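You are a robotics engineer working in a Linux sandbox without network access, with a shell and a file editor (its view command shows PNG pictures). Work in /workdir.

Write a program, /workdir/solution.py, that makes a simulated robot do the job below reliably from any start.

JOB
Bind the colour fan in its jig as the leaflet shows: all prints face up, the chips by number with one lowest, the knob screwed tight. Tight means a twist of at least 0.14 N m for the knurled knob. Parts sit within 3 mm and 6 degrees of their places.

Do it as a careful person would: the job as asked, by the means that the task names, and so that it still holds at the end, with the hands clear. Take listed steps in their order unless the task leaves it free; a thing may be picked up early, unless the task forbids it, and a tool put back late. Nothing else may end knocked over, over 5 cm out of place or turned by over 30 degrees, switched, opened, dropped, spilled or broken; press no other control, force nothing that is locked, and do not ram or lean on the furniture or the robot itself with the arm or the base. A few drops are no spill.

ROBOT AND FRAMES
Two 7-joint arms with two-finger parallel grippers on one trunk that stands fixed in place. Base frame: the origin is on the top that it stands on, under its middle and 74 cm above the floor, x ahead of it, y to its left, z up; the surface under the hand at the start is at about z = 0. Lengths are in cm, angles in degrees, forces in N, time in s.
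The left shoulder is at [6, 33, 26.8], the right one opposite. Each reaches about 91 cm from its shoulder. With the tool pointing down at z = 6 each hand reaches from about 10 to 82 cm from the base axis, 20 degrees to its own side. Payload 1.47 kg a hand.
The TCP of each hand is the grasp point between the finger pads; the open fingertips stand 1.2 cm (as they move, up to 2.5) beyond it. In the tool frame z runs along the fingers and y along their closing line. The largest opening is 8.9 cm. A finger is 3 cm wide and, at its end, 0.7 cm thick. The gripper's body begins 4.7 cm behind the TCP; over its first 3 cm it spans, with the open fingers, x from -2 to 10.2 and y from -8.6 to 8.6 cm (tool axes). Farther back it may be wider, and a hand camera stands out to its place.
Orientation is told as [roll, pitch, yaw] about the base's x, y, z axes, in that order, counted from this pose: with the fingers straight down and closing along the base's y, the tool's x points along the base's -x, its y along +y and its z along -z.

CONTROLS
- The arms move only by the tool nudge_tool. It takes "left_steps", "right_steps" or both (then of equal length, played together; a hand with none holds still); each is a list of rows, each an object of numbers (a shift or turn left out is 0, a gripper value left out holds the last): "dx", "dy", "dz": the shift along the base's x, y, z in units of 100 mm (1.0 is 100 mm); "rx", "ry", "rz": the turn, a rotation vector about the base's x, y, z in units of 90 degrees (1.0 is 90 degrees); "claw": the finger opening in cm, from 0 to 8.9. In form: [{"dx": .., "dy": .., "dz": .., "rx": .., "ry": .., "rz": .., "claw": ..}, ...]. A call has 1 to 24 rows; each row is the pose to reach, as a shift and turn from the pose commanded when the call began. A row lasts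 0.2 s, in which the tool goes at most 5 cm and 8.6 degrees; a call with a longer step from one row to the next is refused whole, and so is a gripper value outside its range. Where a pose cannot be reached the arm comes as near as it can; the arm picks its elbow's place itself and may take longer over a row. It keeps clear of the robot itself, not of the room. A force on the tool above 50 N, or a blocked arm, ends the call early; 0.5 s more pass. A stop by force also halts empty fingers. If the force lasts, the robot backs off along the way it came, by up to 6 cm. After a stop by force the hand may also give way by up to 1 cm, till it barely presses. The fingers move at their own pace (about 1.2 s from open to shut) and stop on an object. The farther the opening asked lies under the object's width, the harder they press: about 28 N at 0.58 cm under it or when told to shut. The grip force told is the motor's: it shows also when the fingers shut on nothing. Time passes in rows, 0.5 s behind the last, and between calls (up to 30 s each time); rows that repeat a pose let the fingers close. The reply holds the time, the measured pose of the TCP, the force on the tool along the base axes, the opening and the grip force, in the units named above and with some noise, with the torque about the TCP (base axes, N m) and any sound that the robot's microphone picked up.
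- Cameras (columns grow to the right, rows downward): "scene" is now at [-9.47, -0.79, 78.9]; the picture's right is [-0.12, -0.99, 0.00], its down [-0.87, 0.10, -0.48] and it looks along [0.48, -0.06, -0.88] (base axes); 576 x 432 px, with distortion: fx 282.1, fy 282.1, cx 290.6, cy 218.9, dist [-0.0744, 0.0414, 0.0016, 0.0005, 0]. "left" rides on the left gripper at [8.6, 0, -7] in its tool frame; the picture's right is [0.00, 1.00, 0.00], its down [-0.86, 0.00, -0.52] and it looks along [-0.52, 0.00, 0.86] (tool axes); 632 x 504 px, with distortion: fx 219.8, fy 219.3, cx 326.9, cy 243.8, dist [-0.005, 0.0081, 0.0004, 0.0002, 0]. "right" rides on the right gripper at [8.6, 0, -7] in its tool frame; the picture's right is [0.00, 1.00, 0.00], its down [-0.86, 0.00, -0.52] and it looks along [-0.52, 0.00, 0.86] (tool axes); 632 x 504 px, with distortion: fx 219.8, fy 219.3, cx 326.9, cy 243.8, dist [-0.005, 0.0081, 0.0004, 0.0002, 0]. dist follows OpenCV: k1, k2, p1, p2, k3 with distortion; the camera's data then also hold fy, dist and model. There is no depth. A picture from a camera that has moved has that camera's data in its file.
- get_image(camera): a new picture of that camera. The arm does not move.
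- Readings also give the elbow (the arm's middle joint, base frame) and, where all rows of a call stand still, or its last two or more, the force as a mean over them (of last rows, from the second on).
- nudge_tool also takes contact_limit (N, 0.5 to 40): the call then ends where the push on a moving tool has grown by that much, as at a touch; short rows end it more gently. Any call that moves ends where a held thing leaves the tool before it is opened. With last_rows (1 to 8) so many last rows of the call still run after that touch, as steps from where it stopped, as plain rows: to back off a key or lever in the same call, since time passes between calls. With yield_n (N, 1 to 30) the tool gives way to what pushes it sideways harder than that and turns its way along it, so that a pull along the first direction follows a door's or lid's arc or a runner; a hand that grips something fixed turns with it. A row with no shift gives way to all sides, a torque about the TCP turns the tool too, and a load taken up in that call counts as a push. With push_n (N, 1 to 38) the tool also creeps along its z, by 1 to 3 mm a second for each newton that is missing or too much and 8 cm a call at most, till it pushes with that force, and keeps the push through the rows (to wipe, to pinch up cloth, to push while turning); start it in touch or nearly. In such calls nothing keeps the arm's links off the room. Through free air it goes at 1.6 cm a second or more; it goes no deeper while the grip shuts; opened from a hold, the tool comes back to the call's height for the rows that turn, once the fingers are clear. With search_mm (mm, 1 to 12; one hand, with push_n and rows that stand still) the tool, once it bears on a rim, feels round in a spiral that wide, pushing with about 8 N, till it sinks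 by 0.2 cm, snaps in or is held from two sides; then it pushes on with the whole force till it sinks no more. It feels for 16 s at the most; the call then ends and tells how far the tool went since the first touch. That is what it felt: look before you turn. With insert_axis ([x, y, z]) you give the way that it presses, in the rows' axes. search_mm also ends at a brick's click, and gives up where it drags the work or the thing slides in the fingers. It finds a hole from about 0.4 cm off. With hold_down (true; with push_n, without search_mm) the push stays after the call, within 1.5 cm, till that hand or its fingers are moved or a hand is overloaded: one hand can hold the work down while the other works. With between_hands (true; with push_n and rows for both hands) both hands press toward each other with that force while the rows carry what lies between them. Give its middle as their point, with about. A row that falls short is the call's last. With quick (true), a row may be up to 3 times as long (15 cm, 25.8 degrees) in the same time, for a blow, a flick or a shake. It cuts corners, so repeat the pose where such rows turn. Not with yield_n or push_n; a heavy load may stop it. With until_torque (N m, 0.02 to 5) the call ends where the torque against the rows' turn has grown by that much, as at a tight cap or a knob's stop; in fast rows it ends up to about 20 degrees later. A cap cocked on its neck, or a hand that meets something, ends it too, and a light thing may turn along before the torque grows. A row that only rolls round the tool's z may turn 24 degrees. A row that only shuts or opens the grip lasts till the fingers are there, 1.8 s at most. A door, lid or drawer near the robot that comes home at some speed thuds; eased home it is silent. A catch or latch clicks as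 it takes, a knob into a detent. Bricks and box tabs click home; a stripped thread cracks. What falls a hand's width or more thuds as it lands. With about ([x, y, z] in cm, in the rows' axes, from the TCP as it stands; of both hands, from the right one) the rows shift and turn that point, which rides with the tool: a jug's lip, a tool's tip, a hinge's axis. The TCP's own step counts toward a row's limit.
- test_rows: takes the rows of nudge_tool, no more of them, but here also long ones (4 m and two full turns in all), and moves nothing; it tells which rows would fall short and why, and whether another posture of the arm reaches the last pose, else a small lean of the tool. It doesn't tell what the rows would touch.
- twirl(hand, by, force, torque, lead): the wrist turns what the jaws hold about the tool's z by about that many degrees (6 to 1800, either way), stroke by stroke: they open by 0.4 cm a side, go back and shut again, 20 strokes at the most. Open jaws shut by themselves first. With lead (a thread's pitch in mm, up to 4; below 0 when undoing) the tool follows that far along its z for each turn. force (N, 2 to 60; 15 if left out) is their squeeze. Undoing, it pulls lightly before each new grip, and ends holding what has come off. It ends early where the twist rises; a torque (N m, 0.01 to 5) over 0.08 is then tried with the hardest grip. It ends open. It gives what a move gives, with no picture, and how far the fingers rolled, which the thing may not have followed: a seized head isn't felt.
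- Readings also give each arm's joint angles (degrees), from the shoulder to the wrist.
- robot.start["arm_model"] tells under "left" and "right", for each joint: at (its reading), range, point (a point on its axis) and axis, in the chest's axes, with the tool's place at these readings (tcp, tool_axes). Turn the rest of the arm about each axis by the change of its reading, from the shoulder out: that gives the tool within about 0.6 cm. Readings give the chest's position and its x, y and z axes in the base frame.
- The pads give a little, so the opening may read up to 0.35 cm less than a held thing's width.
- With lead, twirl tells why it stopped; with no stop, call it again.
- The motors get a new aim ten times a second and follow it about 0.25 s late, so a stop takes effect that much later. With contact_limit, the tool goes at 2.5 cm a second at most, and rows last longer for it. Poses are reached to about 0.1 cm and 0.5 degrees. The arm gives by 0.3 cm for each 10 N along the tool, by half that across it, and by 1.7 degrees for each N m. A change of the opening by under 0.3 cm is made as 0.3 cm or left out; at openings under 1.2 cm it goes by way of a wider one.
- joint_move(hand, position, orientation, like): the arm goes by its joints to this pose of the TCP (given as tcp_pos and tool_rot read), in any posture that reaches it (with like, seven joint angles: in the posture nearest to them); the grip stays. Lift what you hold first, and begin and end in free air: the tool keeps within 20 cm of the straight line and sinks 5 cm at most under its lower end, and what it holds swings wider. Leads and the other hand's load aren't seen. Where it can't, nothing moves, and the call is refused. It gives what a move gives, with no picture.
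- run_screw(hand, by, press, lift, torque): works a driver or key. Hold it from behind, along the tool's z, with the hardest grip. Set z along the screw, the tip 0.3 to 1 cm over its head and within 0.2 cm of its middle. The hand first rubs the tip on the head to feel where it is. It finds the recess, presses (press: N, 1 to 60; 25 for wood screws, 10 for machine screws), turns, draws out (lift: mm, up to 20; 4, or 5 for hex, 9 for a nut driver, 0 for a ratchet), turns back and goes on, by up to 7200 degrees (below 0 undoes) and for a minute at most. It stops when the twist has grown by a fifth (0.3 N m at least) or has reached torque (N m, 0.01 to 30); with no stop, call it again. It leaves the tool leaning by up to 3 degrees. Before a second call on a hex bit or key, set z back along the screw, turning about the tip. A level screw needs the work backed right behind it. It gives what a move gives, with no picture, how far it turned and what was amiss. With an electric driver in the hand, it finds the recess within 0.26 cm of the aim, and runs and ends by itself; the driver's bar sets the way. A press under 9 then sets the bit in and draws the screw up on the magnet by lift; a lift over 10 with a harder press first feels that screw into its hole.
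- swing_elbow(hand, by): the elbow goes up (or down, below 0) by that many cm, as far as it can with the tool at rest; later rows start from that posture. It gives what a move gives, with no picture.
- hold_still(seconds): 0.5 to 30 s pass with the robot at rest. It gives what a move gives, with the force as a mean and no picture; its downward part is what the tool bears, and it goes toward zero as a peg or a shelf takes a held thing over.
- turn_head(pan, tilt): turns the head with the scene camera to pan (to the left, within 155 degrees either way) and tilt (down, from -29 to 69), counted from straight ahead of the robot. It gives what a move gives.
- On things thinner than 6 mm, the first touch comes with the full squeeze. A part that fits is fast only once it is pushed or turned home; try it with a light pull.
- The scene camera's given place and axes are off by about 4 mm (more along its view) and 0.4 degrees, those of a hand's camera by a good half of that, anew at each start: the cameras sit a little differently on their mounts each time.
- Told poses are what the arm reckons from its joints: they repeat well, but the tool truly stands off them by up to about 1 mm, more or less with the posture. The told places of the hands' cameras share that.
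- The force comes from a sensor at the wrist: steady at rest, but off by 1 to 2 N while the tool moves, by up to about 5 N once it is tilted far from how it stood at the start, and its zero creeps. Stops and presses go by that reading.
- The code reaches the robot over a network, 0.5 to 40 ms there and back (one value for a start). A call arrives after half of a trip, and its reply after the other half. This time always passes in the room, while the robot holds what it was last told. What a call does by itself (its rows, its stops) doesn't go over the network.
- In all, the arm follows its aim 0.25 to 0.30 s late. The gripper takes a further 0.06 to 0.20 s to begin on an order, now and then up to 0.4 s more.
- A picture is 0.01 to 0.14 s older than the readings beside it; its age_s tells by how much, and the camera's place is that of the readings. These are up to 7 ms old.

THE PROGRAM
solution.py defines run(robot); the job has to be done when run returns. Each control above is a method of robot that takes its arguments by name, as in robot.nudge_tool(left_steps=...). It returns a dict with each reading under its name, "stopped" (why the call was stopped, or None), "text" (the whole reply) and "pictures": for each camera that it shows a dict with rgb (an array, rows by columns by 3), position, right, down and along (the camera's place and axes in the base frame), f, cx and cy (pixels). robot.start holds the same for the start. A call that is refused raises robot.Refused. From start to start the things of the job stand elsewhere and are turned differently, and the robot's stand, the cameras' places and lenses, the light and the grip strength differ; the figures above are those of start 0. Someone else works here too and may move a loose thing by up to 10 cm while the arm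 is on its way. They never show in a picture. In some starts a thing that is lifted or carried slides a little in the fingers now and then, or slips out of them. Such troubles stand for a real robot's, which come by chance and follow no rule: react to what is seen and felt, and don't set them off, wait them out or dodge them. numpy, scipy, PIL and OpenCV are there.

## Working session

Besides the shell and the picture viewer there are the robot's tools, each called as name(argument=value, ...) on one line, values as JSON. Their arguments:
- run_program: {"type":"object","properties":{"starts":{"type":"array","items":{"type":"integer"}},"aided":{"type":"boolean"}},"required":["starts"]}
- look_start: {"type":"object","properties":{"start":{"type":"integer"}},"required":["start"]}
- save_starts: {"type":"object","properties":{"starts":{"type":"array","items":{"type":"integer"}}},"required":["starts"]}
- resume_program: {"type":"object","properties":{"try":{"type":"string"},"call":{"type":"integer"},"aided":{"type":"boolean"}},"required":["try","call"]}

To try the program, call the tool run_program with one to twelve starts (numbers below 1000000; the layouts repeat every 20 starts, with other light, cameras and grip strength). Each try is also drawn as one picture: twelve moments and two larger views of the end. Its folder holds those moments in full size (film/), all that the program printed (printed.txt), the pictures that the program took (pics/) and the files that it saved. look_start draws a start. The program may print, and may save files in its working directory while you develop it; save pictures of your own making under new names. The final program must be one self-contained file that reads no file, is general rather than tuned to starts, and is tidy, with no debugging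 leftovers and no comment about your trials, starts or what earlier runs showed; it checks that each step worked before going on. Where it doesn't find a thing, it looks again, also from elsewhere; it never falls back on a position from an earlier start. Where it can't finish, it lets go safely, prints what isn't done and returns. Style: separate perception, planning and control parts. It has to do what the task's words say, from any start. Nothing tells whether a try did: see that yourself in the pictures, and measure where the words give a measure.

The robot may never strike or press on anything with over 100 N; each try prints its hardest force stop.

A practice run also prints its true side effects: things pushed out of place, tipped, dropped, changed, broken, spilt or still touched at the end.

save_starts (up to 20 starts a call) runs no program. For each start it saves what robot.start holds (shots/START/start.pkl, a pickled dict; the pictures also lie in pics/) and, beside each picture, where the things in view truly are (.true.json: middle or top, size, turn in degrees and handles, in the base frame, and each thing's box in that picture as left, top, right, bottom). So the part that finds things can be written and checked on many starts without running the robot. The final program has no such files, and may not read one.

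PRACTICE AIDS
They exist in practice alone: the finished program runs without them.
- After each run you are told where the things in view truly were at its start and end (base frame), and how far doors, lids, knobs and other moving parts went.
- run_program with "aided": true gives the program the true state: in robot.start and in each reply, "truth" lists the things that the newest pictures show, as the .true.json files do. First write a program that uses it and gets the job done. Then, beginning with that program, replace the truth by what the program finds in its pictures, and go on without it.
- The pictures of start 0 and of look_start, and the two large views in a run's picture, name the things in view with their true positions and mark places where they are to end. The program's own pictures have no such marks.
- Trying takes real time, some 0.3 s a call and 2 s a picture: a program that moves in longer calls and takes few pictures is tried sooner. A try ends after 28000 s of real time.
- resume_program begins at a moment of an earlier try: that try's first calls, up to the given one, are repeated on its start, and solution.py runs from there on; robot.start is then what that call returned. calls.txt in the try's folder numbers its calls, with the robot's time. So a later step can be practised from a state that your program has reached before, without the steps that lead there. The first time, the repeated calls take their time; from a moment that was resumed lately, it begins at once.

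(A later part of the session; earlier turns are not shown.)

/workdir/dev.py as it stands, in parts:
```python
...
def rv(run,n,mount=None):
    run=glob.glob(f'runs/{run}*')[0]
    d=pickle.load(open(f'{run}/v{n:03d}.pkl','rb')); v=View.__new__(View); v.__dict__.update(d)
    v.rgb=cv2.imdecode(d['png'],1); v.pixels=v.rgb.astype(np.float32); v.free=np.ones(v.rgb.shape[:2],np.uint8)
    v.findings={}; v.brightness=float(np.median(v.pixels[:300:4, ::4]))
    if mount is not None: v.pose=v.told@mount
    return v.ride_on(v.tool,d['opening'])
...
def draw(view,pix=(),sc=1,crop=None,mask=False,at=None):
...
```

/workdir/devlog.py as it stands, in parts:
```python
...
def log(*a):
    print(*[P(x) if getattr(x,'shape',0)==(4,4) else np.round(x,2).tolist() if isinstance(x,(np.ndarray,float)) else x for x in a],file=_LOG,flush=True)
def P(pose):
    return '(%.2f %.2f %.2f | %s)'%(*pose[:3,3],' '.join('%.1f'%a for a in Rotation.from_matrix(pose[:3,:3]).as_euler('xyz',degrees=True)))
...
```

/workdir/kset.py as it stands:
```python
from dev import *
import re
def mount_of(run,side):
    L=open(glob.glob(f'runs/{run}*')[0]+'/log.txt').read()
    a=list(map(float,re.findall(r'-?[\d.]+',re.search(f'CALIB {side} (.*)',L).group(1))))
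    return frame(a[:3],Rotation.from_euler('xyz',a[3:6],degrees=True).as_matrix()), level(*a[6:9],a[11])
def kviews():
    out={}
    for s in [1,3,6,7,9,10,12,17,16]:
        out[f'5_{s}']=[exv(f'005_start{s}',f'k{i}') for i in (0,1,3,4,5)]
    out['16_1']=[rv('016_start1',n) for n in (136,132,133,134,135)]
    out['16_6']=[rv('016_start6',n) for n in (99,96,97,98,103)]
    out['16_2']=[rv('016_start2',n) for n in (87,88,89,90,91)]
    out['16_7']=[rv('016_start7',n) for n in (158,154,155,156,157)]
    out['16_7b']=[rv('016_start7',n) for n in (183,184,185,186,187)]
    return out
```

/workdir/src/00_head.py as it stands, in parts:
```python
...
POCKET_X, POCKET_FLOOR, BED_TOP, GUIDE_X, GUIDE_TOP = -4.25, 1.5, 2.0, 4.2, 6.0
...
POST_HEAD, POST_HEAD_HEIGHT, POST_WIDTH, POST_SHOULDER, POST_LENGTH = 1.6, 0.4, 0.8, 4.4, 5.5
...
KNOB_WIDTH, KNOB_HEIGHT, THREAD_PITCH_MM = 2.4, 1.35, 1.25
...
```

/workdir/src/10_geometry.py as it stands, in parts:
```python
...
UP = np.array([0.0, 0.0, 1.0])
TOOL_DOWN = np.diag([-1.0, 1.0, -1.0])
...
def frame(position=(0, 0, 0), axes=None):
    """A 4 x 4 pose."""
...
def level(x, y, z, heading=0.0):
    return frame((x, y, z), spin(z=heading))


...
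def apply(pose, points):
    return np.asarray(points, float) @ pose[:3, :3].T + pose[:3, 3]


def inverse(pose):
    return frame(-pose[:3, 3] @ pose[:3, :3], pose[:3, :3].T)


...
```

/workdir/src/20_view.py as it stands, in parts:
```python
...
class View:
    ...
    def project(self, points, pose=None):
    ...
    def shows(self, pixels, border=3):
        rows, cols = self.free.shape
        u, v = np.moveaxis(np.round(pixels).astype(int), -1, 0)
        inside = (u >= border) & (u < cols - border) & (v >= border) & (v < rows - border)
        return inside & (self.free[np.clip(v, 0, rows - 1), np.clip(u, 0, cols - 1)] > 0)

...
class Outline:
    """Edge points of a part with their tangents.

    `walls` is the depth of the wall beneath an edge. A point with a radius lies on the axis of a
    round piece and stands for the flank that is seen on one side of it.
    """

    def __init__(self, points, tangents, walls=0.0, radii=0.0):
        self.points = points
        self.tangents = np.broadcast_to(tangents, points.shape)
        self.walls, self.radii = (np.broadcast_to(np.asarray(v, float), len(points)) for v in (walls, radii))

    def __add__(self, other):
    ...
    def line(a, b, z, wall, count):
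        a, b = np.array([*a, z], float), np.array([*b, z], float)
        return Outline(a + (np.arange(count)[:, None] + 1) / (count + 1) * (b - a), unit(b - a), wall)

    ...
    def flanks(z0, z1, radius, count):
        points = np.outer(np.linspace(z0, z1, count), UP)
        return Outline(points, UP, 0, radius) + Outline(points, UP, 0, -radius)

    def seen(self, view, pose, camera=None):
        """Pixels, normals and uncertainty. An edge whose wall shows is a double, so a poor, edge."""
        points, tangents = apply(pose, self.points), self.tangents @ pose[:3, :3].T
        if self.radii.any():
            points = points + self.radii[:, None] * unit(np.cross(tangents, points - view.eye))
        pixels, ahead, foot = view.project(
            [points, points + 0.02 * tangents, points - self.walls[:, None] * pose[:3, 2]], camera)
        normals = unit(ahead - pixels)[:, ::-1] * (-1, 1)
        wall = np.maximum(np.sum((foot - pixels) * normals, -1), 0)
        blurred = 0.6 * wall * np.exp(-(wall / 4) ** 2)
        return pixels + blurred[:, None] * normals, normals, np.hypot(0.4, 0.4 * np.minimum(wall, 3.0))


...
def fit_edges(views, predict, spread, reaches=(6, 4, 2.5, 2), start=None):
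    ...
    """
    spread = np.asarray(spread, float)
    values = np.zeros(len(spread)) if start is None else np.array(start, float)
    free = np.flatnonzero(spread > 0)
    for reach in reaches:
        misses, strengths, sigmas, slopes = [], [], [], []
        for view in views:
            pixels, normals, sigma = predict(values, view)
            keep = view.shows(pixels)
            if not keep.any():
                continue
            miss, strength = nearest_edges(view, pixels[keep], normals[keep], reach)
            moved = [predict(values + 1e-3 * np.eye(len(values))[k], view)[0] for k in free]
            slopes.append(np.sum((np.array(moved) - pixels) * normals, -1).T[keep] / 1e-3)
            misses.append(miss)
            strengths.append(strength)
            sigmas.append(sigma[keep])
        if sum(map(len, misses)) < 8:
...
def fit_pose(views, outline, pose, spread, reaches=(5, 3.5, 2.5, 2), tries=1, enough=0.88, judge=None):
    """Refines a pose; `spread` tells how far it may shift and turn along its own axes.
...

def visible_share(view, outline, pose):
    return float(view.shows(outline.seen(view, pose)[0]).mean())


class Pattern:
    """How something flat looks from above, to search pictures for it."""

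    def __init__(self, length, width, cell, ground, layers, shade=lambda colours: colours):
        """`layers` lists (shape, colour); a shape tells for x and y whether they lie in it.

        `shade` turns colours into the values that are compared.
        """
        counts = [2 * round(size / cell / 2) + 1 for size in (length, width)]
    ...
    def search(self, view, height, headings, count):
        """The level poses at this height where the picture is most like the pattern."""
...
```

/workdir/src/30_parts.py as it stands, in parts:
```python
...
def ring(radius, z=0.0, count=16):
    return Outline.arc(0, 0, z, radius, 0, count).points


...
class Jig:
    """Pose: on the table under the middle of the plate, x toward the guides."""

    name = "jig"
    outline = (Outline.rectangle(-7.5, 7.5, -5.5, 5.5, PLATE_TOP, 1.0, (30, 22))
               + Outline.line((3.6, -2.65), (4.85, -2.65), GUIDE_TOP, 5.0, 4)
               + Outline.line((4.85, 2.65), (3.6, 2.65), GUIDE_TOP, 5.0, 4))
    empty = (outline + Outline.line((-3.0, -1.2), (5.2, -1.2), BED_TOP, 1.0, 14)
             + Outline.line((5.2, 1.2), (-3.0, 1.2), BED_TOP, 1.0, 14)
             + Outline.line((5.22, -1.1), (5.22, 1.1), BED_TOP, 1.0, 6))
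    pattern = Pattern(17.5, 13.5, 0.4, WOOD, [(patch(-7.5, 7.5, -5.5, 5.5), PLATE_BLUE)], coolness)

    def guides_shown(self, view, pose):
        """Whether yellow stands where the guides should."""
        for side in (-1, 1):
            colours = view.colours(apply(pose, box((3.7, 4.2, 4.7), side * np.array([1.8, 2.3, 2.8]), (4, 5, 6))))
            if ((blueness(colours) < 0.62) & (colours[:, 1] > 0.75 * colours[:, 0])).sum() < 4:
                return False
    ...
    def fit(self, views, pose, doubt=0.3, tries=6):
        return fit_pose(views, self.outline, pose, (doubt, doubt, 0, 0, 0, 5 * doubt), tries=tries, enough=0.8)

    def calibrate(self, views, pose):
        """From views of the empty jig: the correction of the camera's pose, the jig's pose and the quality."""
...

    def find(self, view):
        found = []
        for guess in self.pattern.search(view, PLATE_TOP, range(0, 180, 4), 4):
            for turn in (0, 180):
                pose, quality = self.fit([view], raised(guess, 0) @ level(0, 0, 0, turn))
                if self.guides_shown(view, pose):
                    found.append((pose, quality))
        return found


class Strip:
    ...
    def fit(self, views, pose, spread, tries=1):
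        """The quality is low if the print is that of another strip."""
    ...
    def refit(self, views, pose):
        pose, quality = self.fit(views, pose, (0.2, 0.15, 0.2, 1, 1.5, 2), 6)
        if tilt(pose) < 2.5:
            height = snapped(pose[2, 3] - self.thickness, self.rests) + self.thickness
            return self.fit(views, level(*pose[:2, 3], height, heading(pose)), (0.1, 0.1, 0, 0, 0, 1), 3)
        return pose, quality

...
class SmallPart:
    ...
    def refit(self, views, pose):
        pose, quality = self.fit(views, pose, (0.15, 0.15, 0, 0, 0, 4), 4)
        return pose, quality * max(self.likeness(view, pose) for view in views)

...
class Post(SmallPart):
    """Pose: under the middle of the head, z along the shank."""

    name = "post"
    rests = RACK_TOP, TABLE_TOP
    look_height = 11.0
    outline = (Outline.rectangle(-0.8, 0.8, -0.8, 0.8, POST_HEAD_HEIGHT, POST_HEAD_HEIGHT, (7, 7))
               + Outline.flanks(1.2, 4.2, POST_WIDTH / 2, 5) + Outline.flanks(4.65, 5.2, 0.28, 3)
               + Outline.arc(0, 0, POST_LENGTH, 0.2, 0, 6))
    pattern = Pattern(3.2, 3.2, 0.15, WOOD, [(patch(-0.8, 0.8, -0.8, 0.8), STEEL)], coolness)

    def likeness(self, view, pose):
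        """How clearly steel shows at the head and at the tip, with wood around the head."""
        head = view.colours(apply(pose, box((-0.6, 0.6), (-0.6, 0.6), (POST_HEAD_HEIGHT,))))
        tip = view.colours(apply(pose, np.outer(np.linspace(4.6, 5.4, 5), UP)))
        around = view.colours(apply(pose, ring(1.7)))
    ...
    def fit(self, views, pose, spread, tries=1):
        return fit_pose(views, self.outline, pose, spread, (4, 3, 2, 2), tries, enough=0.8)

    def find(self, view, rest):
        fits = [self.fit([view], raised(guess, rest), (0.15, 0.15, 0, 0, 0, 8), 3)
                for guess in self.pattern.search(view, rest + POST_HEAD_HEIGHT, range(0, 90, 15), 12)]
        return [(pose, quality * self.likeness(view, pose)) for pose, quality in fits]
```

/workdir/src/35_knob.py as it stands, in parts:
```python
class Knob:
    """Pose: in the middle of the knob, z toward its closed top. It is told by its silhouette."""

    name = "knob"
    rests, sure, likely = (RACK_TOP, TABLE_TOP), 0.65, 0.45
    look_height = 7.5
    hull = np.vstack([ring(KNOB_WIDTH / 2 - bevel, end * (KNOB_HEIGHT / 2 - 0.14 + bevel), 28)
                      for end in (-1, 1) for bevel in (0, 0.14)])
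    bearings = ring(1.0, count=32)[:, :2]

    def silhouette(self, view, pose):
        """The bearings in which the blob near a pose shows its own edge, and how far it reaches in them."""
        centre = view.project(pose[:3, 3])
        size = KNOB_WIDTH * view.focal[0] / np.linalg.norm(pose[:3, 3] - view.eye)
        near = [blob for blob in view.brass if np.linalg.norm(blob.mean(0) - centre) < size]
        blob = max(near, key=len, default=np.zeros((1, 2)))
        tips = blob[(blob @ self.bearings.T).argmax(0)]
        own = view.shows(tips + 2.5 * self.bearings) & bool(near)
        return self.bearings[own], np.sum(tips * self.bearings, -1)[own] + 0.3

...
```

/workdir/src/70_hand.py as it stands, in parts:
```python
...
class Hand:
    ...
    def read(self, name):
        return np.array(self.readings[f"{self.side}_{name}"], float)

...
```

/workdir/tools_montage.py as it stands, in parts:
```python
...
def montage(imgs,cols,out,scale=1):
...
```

View /workdir/v/a.png

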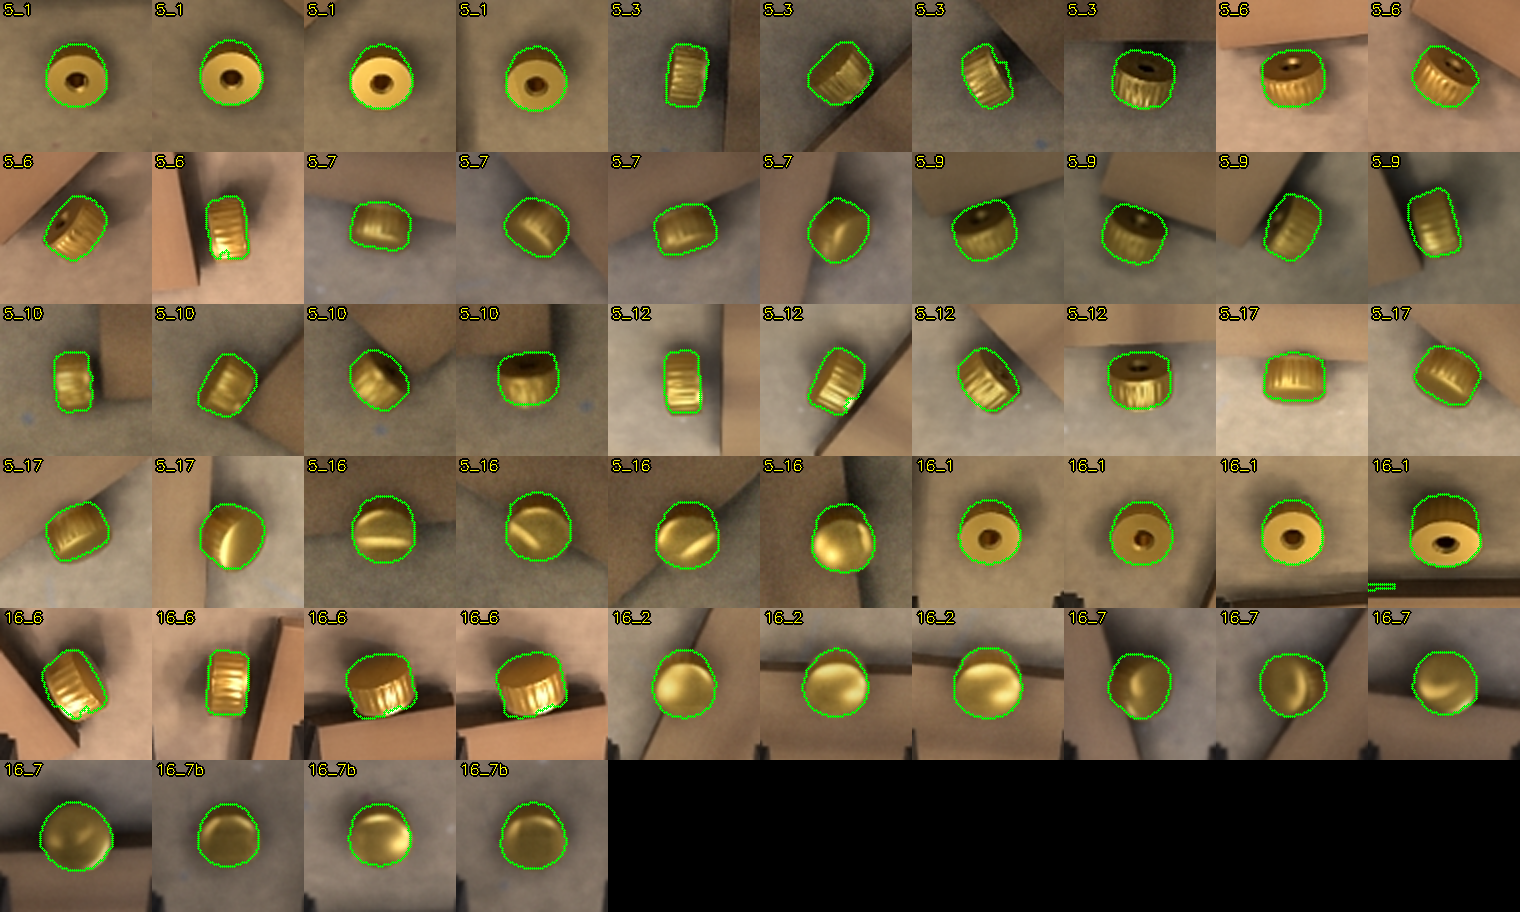

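```bash
cd /workdir; python3 - <<'E'
def sub(f,a,b,n=1):
    s=open(f).read(); assert s.count(a)>=1,(f,a); open(f,'w').write(s.replace(a,b) if n==0 else s.replace(a,b,n))
v='src/20_view.py'
sub(v,'''    `walls` is the depth of the wall beneath an edge. A point with a radius lies on the axis of a
    round piece and stands for the flank that is seen on one side of it.''','''    `walls` is the depth of the wall beneath an edge; below zero, the edge is the foot of a wall.
    A point with a radius lies on the axis of a round piece and stands for one of its flanks.''')
sub(v,'''    def seen(self, view, pose, camera=None):
        """Pixels, normals and uncertainty. An edge whose wall shows is a double, so a poor, edge."""''','''    def with_feet(self):
        return self + Outline(self.points - self.walls[:, None] * UP, self.tangents, -self.walls)

    def seen(self, view, pose, camera=None):
        """Pixels, normals and uncertainty (infinite if hidden). A wall that shows blurs its edge."""''')
sub(v,'''        wall = np.maximum(np.sum((foot - pixels) * normals, -1), 0)
        blurred = 0.6 * wall * np.exp(-(wall / 4) ** 2)
        return pixels + blurred[:, None] * normals, normals, np.hypot(0.4, 0.4 * np.minimum(wall, 3.0))''','''        wall = np.maximum(np.sign(self.walls) * np.sum((foot - pixels) * normals, -1), 0)
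        blurred = 0.6 * wall * np.exp(-(wall / 2.5) ** 2) * (self.walls > 0)
        sigma = np.where(self.walls < 0, np.where(wall > 2.5, 0.5, np.inf), np.hypot(0.4, 0.4 * np.minimum(wall, 3.0)))
        return pixels + blurred[:, None] * normals, normals, sigma''')
sub(v,"keep = view.shows(pixels)\n","keep = view.shows(pixels) & np.isfinite(sigma)\n")
s=open(v).read(); a=s.index('def visible_share'); b=s.index('class Pattern'); open(v,'w').write(s[:a]+s[b:])
p='src/30_parts.py'
sub(p,'''    empty = (outline + Outline.line((-3.0, -1.2), (5.2, -1.2), BED_TOP, 1.0, 14)
             + Outline.line((5.2, 1.2), (-3.0, 1.2), BED_TOP, 1.0, 14)
             + Outline.line((5.22, -1.1), (5.22, 1.1), BED_TOP, 1.0, 6))''','''    bed = (Outline.line((-3.0, -1.21), (5.2, -1.21), BED_TOP, 1.0, 14)
           + Outline.line((5.2, 1.21), (-3.0, 1.21), BED_TOP, 1.0, 14)
           + Outline.line((-5.2, -1.32), (-3.4, -1.32), BED_TOP, 1.0, 6)
           + Outline.line((-3.4, 1.32), (-5.2, 1.32), BED_TOP, 1.0, 6))
    empty = (outline + bed + Outline.line((5.22, -1.1), (5.22, 1.1), BED_TOP, 1.0, 6)
             + Outline.line((-5.52, 1.2), (-5.52, -1.2), BED_TOP, 1.0, 6))
    mouth = bed + Outline.line((-3.37, 0.8), (-3.37, -0.8), BED_TOP, 0.5, 10)''')
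sub(p,'''    def find(self, view):
        found = []''','''    def aim(self, view, pose):
        """The pose by the mouth of the pocket, in a picture that also shows the post over it."""
        return fit_pose([view], self.mouth, pose, (0.08, 0.08, 0, 0, 0, 0.2), (2.5, 2, 2))[0]

    def find(self, view):
        found = []''')
sub(p,"POST_HEAD_HEIGHT, POST_HEAD_HEIGHT, (7, 7))\n","POST_HEAD_HEIGHT, POST_HEAD_HEIGHT, (7, 7)).with_feet()\n")
sub(p,'''        return fit_pose(views, self.outline, pose, spread, (4, 3, 2, 2), tries, enough=0.8)

    def find(self, view, rest):
        fits = [self.fit([view], raised''','''        return fit_pose(views, self.outline, pose, spread, (4, 3, 2, 2), tries, enough=0.8)

    def in_hand(self, view, pose):
        """The two edges of the head's wall lie close together, so the search keeps near each guess."""
        return fit_pose([view], self.outline, pose, (0.12, 0.03, 0.03, 0.5, 1.5, 2), (2, 2, 1.5), 8, enough=0.85)

    def find(self, view, rest):
        fits = [self.fit([view], raised''')
k='src/35_knob.py'
sub(k,'''    hull = np.vstack([ring(KNOB_WIDTH / 2 - bevel, end * (KNOB_HEIGHT / 2 - 0.14 + bevel), 28)
                      for end in (-1, 1) for bevel in (0, 0.14)])''','''    hull = np.vstack([ring(radius, z, 28) for radius, z in
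                      ((1.12, -KNOB_HEIGHT / 2), (1.21, -0.5), (1.21, 0.46), (1.13, 0.6), (0.9, KNOB_HEIGHT / 2))])''')
sub(k,"[own] + 0.3","[own] + 0.2")
E
cat > t30.py <<'E'
from kset import *
J=Jig(); Po=Post(); ims=[]
for run in ('015_start0','015_start3','016_start1','016_start2','016_start6','016_start7'):
    m,jp=mount_of(run,'right')
    m,jp,q=J.calibrate([rv(run,n) for n in range(2,7)],jp); print(run,P(m),P(jp),round(q,2))
    L=open(f'runs/{run}/log.txt').read().split('========= back')[0].split('\n'); cnt=0
    tool=lambda l:(lambda a:frame(a[:3],Rotation.from_euler('xyz',a[3:6],degrees=True).as_matrix()@TOOL_DOWN))(list(map(float,re.findall(r'-?[\d.]+',l.split(' t ')[1])[1:7])))
    for i,l in enumerate(L):
        if l.startswith('confirm post'):
            a=list(map(float,re.findall(r'-?[\d.]+',l.split('->')[1]))); seen=level(*a[:3],a[5]); n=int(re.search(r'v(\d+)',L[i-1]).group(1)); held=None
            s2=Po.refit([rv(run,n,m)],seen)[0]
        if 'gap 0.7' in l and held is None: held=inverse(tool(l))@s2; held[1,3]=0
        if l.startswith('gauge') and cnt<9:
            cnt+=1; n=int(re.search(r'v(\d+)',L[i-1]).group(1)); v=rv(run,n,m)
            p,q=Po.in_hand(v,v.tool@held); d=inverse(v.tool@held)@p; held=inverse(v.tool)@p; j2=J.aim(v,jp)
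            k=next(k for k in range(i,len(L)) if L[k].startswith('insert'))
            kk=k-1 if 'CL' in L[k-1] or 'contact' in L[k-1] else k-1
            e=inverse(j2@level(POCKET_X,0,0))@tool(L[kk])@held
            print('  v',n,'gauge',P(d),round(q,2),'jig',(inverse(jp)@j2)[:2,3],'at touch',P(e),L[k][-12:])
            if cnt==1: ims.append(draw(v,[Po.outline.seen(v,p)[0][np.isfinite(Po.outline.seen(v,p)[2])],J.mouth.seen(v,j2)[0]],5,(25,50),at=v.project(apply(p,(0,0,1.5))))[::-1,::-1].copy())
montage(ims,6,'v/a.png',1.0)
E
python3 t30.py
```

```text
015_start0 (-0.11 0.17 -0.20 | -0.1 -0.0 -0.2) (30.93 -6.03 0.00 | 0.0 0.0 0.1) 0.94Traceback (most recent call last):
  File "/workdir/t30.py", line 15, in <module>
    p,q=Po.in_hand(v,v.tool@held); d=inverse(v.tool@held)@p; held=inverse(v.tool)@p; j2=J.aim(v,jp)
                     ~~~~~~^~~~~
ValueError: matmul: Input operand 1 does not have enough dimensions (has 0, gufunc core with signature (n?,k),(k,m?)->(n?,m?) requires 1)
```

View /workdir/v/a.png

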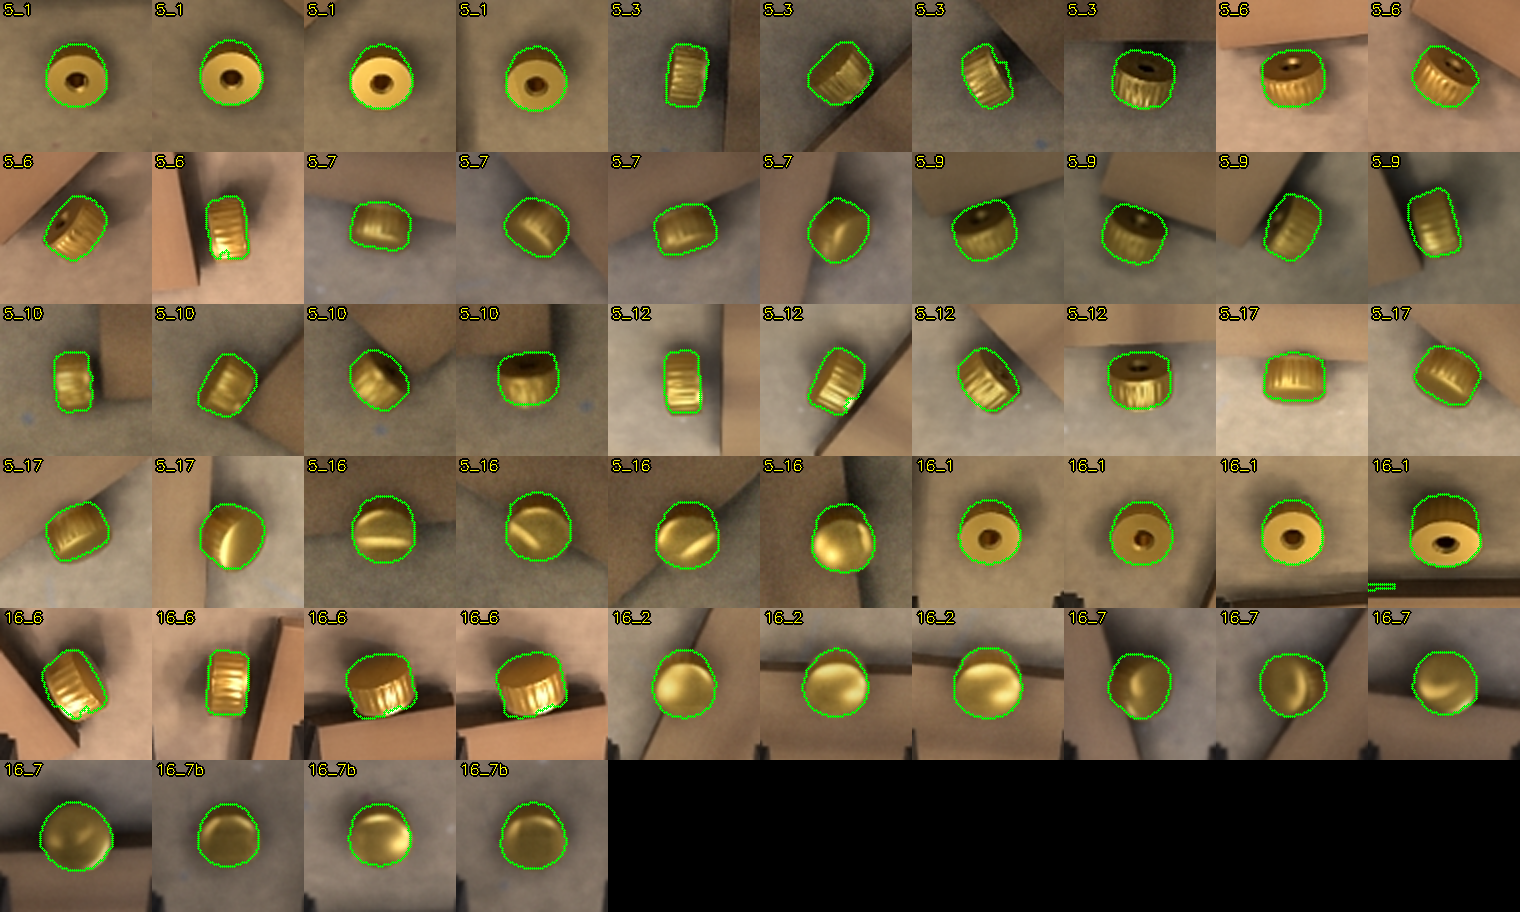

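```bash
cd /workdir; sed -i "s/if 'gap 0.7' in l and/if re.search(r'gap 0\\\\.[678]',l) and/" t30.py; python3 t30.py
```

```text
015_start0 (-0.11 0.17 -0.20 | -0.1 -0.0 -0.2) (30.93 -6.03 0.00 | 0.0 0.0 0.1) 0.94
  v 19 gauge (0.05 -0.00 -0.00 | 0.2 -0.1 -0.5) 0.68 jig [ 0.01 -0.01] at touch (-0.05 0.13 1.52 | 0.5 1.4 0.8) 2 short 0.02
015_start3 (-0.13 0.21 -0.05 | -0.0 -0.1 0.2) (30.91 4.04 0.00 | 0.0 0.0 -0.1) 0.95
  v 19 gauge (0.03 -0.00 0.00 | -0.0 -0.1 -0.1) 0.94 jig [-0.03  0.01] at touch (0.03 -0.08 1.53 | -0.3 -0.6 -1.5) 3 short 0.03
016_start1 (-0.24 -0.15 -0.37 | -0.2 0.1 -0.2) (25.86 4.00 0.00 | 0.0 0.0 -0.0) 0.92
  v 19 gauge (0.00 -0.00 -0.00 | 0.0 0.1 -0.2) 0.8 jig [ 0.04 -0.03] at touch (-0.16 0.09 2.01 | 0.3 -0.3 0.9) 9 short 0.49
  v 20 gauge (-0.00 0.00 -0.00 | -0.0 0.0 -0.2) 0.85 jig [ 0.08 -0.04] at touch (-0.17 0.13 1.99 | -0.2 -0.5 1.1) 8 short 0.48
  v 21 gauge (-0.00 0.00 -0.00 | -0.0 0.1 -0.0) 0.85 jig [ 0.09 -0.05] at touch (-0.10 0.14 1.78 | -0.0 -0.7 0.7) 5 short 0.25
  v 22 gauge (-0.00 -0.00 -0.00 | 0.0 -0.0 -0.2) 0.9 jig [ 0.03 -0.02] at touch (-0.20 0.10 2.05 | -0.3 -4.1 0.1) 01 short 0.5
  v 23 gauge (0.01 -0.00 0.00 | 0.0 -0.1 0.1) 0.9 jig [ 0.05 -0.03] at touch (0.06 0.23 2.01 | -0.1 -1.5 -0.1) .0 short 0.5
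  v 24 gauge (-0.00 0.01 -0.00 | -0.0 0.1 0.4) 0.8 jig [ 0.09 -0.04] at touch (0.12 -0.02 1.99 | -0.8 -1.6 0.8) 7 short 0.47
  v 30 gauge (0.03 0.01 -0.00 | -0.0 -0.0 0.2) 0.89 jig [ 0.03 -0.02] at touch (-0.19 0.13 1.97 | 0.2 -0.4 1.5) 6 short 0.46
  v 31 gauge (0.00 0.00 0.00 | -0.0 -0.1 0.1) 0.89 jig [ 0.06 -0.05] at touch (-0.25 0.15 1.99 | -0.1 -0.5 1.3) 7 short 0.47
  v 32 gauge (0.00 0.00 0.00 | -0.0 -0.1 0.0) 0.89 jig [ 0.07 -0.04] at touch (-0.15 0.10 1.99 | 0.3 -0.8 1.8) 8 short 0.48
016_start2 (-0.12 -0.22 -0.26 | -0.2 0.2 0.1) (25.88 -5.97 0.00 | 0.0 0.0 -0.2) 0.93
  v 19 gauge (0.05 -0.00 -0.00 | 0.0 0.4 -0.4) 0.94 jig [ 0.06 -0.02] at touch (0.02 0.03 1.51 | -0.1 -0.6 0.2) 1 short 0.01
016_start6 (-0.03 0.02 0.06 | 0.3 0.2 -0.6) (25.95 -1.05 0.00 | 0.0 0.0 0.3) 0.95
  v 19 gauge (-0.04 -0.00 0.00 | -0.0 -0.1 -0.7) 0.94 jig [ 0.02 -0.  ] at touch (-0.10 -0.04 1.55 | 0.1 -0.6 -0.5) 5 short 0.05
016_start7 (-0.31 -0.43 -0.61 | 0.0 0.4 -0.1) (30.91 4.03 0.00 | 0.0 0.0 -0.0) 0.93
  v 19 gauge (0.04 -0.00 -0.00 | -0.0 0.1 -1.1) 0.8 jig [ 0.01 -0.02] at touch (0.21 0.06 1.94 | -0.2 -1.4 -0.2) 4 short 0.44
  v 20 gauge (0.00 0.01 -0.00 | -0.0 0.0 -0.7) 0.74 jig [ 0.02 -0.03] at touch (0.19 0.06 1.95 | -0.2 -1.2 -0.8) 5 short 0.45
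  v 21 gauge (-0.00 0.01 -0.00 | -0.0 0.0 -0.4) 0.79 jig [ 0.02 -0.02] at touch (0.33 0.06 1.97 | -0.1 -1.3 -1.5) 7 short 0.47
  v 22 gauge (0.00 0.01 -0.00 | -0.0 0.0 -0.3) 0.58 jig [ 0.01 -0.06] at touch (0.10 0.12 1.93 | -0.2 -1.8 -1.8) 3 short 0.43
  v 23 gauge (0.00 0.01 0.00 | -0.0 -0.0 -0.3) 0.7 jig [ 0.02 -0.03] at touch (0.25 0.18 2.01 | -0.2 -1.8 -2.1) 1 short 0.51
  v 24 gauge (0.00 -0.00 0.00 | -0.0 -0.0 -0.2) 0.75 jig [-0.23 -0.03] at touch (0.45 -0.02 1.96 | -0.0 -1.7 -1.6) 6 short 0.46
  v 30 gauge (0.01 0.01 0.00 | -0.1 -0.0 -0.3) 0.79 jig [ 0.   -0.04] at touch (-0.07 -0.01 2.00 | -0.2 -0.5 -0.4) .0 short 0.5
  v 31 gauge (-0.00 0.01 0.00 | -0.1 -0.1 -0.4) 0.79 jig [-0.01 -0.04] at touch (-0.15 -0.02 1.98 | -0.2 -0.6 -0.7) 9 short 0.49
  v 32 gauge (0.00 0.00 0.00 | -0.0 -0.1 -0.3) 0.79 jig [-0.01 -0.03] at touch (-0.08 0.13 2.01 | 0.3 -0.6 -1.4) 1 short 0.51
```

View /workdir/v/a.png

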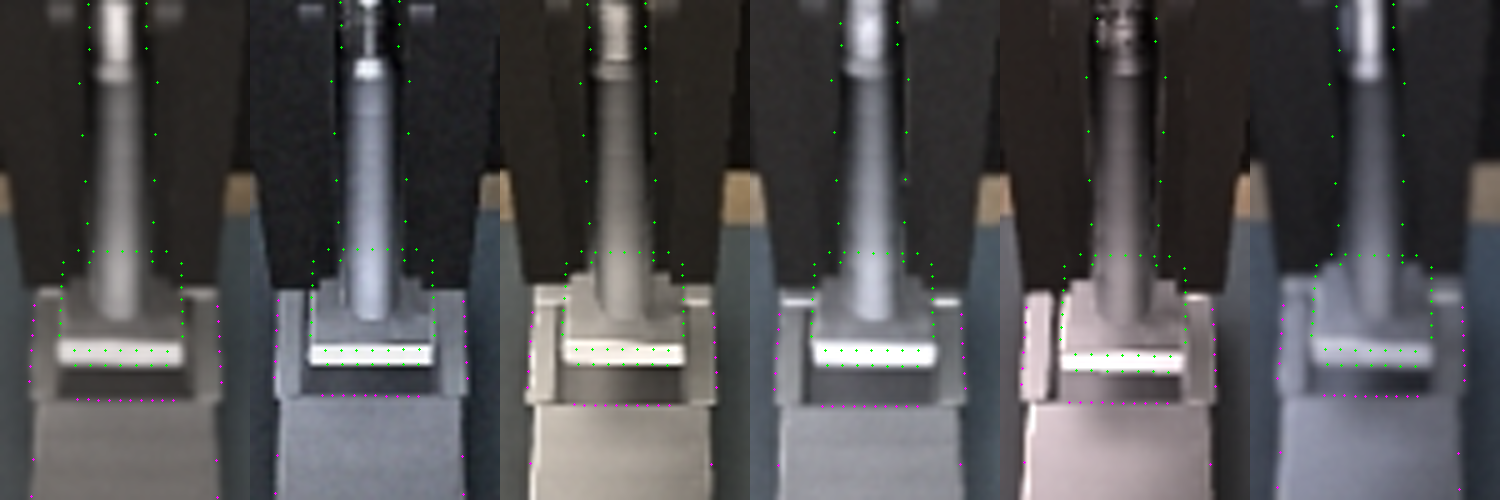

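```bash
cd /workdir; grep -E "twirl" runs/016_start[27]/log.txt | sed -E 's/ q [-0-9 ]+/ /' | cut -c20-420; grep -B3 -A8 "MISHAP" runs/016_start2/log.txt | sed -E 's/ q [-0-9 ]+/ /' | cut -c1-330; cat t20.py
```

```text
.txt:  #416 r twirl {'by': 720, 'torque': 0.2, 'lead': 1.25, 'force': 15} t 597.2 21.64 -6.01 9.25 | 0.9 0.3 179.7 F 0.2 -0.7 -0.2 Tz 0.01 gap 3.6 0.0 fingers rolled: 720.0 strokes: 6
.txt:  #417 r twirl {'by': 720, 'torque': 0.2, 'lead': 1.25, 'force': 15} t 648.3 21.62 -5.93 9.08 | 1.2 0.7 179.3 F 0.0 -0.7 -0.1 Tz 0.0 gap 3.6 0.1 fingers rolled: 720.0 strokes: 6
.txt:  #418 r twirl {'by': 720, 'torque': 0.2, 'lead': 1.25, 'force': 15} t 699.5 21.58 -5.83 8.89 | 1.5 1.1 178.6 F 0.3 -0.8 0.0 Tz 0.0 gap 3.64 0.1 fingers rolled: 720.0 strokes: 6
.txt:  #419 r twirl {'by': 720, 'torque': 0.2, 'lead': 1.25, 'force': 15} t 711.4 21.59 -5.81 8.87 | 1.3 1.1 166.0 F 0.3 -0.6 0.1 Tz 0.0 gap 3.55 0.3 STOP the twist at the wrist rose to the torque asked for fingers rolled: 2.0 strokes: 2 stopped: the twist at the wrist rose to the torque asked for
.txt:  #420 r twirl {'by': 720, 'torque': 0.2, 'lead': 1.25, 'force': 15} t 723.4 21.6 -5.79 8.87 | 1.2 1.2 154.6 F -0.1 -0.8 -0.1 Tz 0.01 gap 3.6 0.0 STOP the twist at the wrist rose to the torque asked for fingers rolled: 8.0 strokes: 2 stopped: the twist at the wrist rose to the torque asked for
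.txt:  #891 r twirl {'by': 720, 'torque': 0.2, 'lead': 1.25, 'force': 15} t 1181.6 26.69 3.96 9.14 | -0.3 0.7 -179.0 F 0.1 -0.6 -0.6 Tz -0.02 gap 3.55 0.0 fingers rolled: 720.0 strokes: 6
.txt:  #892 r twirl {'by': 720, 'torque': 0.2, 'lead': 1.25, 'force': 15} t 1231.3 26.66 3.97 9.05 | 0.0 0.8 -179.0 F 0.3 -0.9 -0.2 Tz -0.02 gap 3.55 0.1 fingers rolled: 720.0 strokes: 6
.txt:  #893 r twirl {'by': 720, 'torque': 0.2, 'lead': 1.25, 'force': 15} t 1298.6 26.64 3.95 8.81 | 0.8 0.6 -141.7 F 0.2 -0.8 -0.4 Tz -0.01 gap 3.55 0.1 STOP the twist at the wrist rose to the torque asked for fingers rolled: 695.0 strokes: 8 stopped: the twist at the wrist rose to the torque asked for
.txt:  #894 r twirl {'by': 720, 'torque': 0.2, 'lead': 1.25, 'force': 15} t 1310.6 26.6 3.98 8.79 | 0.7 0.7 -153.7 F 0.0 -0.9 -0.3 Tz -0.02 gap 3.55 0.2 STOP the twist at the wrist rose to the torque asked for fingers rolled: 8.0 strokes: 2 stopped: the twist at the wrist rose to the torque asked for
  #195 r nudge {'contact_limit': 3} t 259.2 23.05 -40.5 4.5 | 0.2 -11.7 172.6 F 0.0 -0.2 -0.3 Tz -0.01 gap 5.12 0.1 
  #196 r nudge  t 260.5 23.05 -40.5 4.51 | 0.2 -11.7 172.6 F 0.0 -0.4 0.1 Tz -0.01 gap 3.6 17.6 
  #197 r nudge  t 262.4 24.99 -21.6 10.3 | 0.6 -11.7 176.3 F 0.0 -0.7 -0.1 Tz -0.01 gap 3.19 0.1 STOP stopped in row 8 (right hand): the held thing left the tool; the commanded pose is now the measured one 
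MISHAP chip 6 it slipped out of the fingers
  #198 r nudge  t 263.6 24.98 -21.64 13.97 | 0.5 -11.7 176.4 F 0.2 -0.7 -0.4 Tz -0.02 gap 3.19 0.0 
  #199 r joint  t 264.9 24.0 -21.56 17.01 | -0.1 0.0 180.0 F 0.3 -0.3 -0.2 Tz 0.01 gap 3.19 0.0 
  #200 look right v046 
locate chip 6 46 (22.74 -27.67 2.42 | 0.0 0.0 -6.8) 1.0
  #201 r nudge  t 269.2 24.0 -21.59 16.99 | -0.1 0.0 180.0 F 0.1 -0.5 -0.4 Tz 0.01 gap 5.08 0.0 
  #202 r joint  t 270.5 22.87 -27.64 13.99 | -0.1 -20.1 173.1 F 0.2 -0.4 -0.2 Tz -0.02 gap 5.08 0.0 
  #203 r nudge  t 271.6 22.89 -27.79 9.2 | 0.0 -20.0 173.1 F -0.1 -0.5 -0.4 Tz -0.02 gap 5.08 0.0 
  #204 look right v047 
from dev import *
JY={0:-6,1:4.3,2:-6,3:4,4:-6,5:-1,6:-1,7:4,8:-1,9:-6,10:-1,11:4,12:-6,13:9,14:4,15:-1,16:-1,17:-1,18:9,19:-1}
JX=[31,26,26,31,31,31,26,31,26,31,26,31,26,31,26,26,26,31,26,26]
steps=assembly_steps()
for s in range(20):
    d=pickle.load(open(f'shots/{s}/start.pkl','rb')); chest=frame(d['chest position'],np.array(d['chest axes']).T)
    A={h:Arm(d['arm_model'][h],chest) for h in('left','right')}; T=truth(s); out=[]; J=level(JX[s],JY[s],0); R=Room(J); t0=time.time()
    for n,step in zip(['binding post']+TN+['nylon washer'],steps):
        if n not in T: continue
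        t=T[n]; C=level(*t['centre'][:2],1.2 if 'post' in n else 2.25,t['yaw']+90); arm=A['left' if C[1,3]>JY[s] else 'right']; R.stack_top=max(min(step.seat,5.48),2)
        for k,(variant,grip) in enumerate(step.grasps(C,0)):
            tool, seated = variant @ grip, step.place(J, step.seat + 0.6) @ grip
            height = step.place(J, CARRY_HEIGHT)[2, 3] + grip[2, 3]
            q=R.posture_for(arm,[tool,*carry_way(arm,tool,seated,height)],step.opening)
            if q is not None: break
        else: k='X'
        out.append(k); R.post_top=7
    park=[R.posture_for(A[h],[frame((JX[s]+3,JY[s]+31*sd,16),tool_axes(0))],8.9) is not None for h,sd in(('left',1),('right',-1))]
    kt=[]
    for K in (frame((JX[s]+19,JY[s]-30,1.2),spin(y=90)),frame((JX[s]+12,JY[s]-37,1.2),spin(x=90)),frame((JX[s]+20,JY[s]-25,0.675),spin(x=180)),frame((JX[s]+12.5,JY[s],1.2),spin(x=-90))):
        for k,(take,leave) in enumerate(knob_turns(K,R.spots())):
            if R.posture_for(A['right'],[take,*carry_way(A['right'],take,leave,10.8)],3.9) is not None: break
        else: k='X'
        kt.append(k)
    print(s,*out,park,kt,'%.1f'%(time.time()-t0))
```

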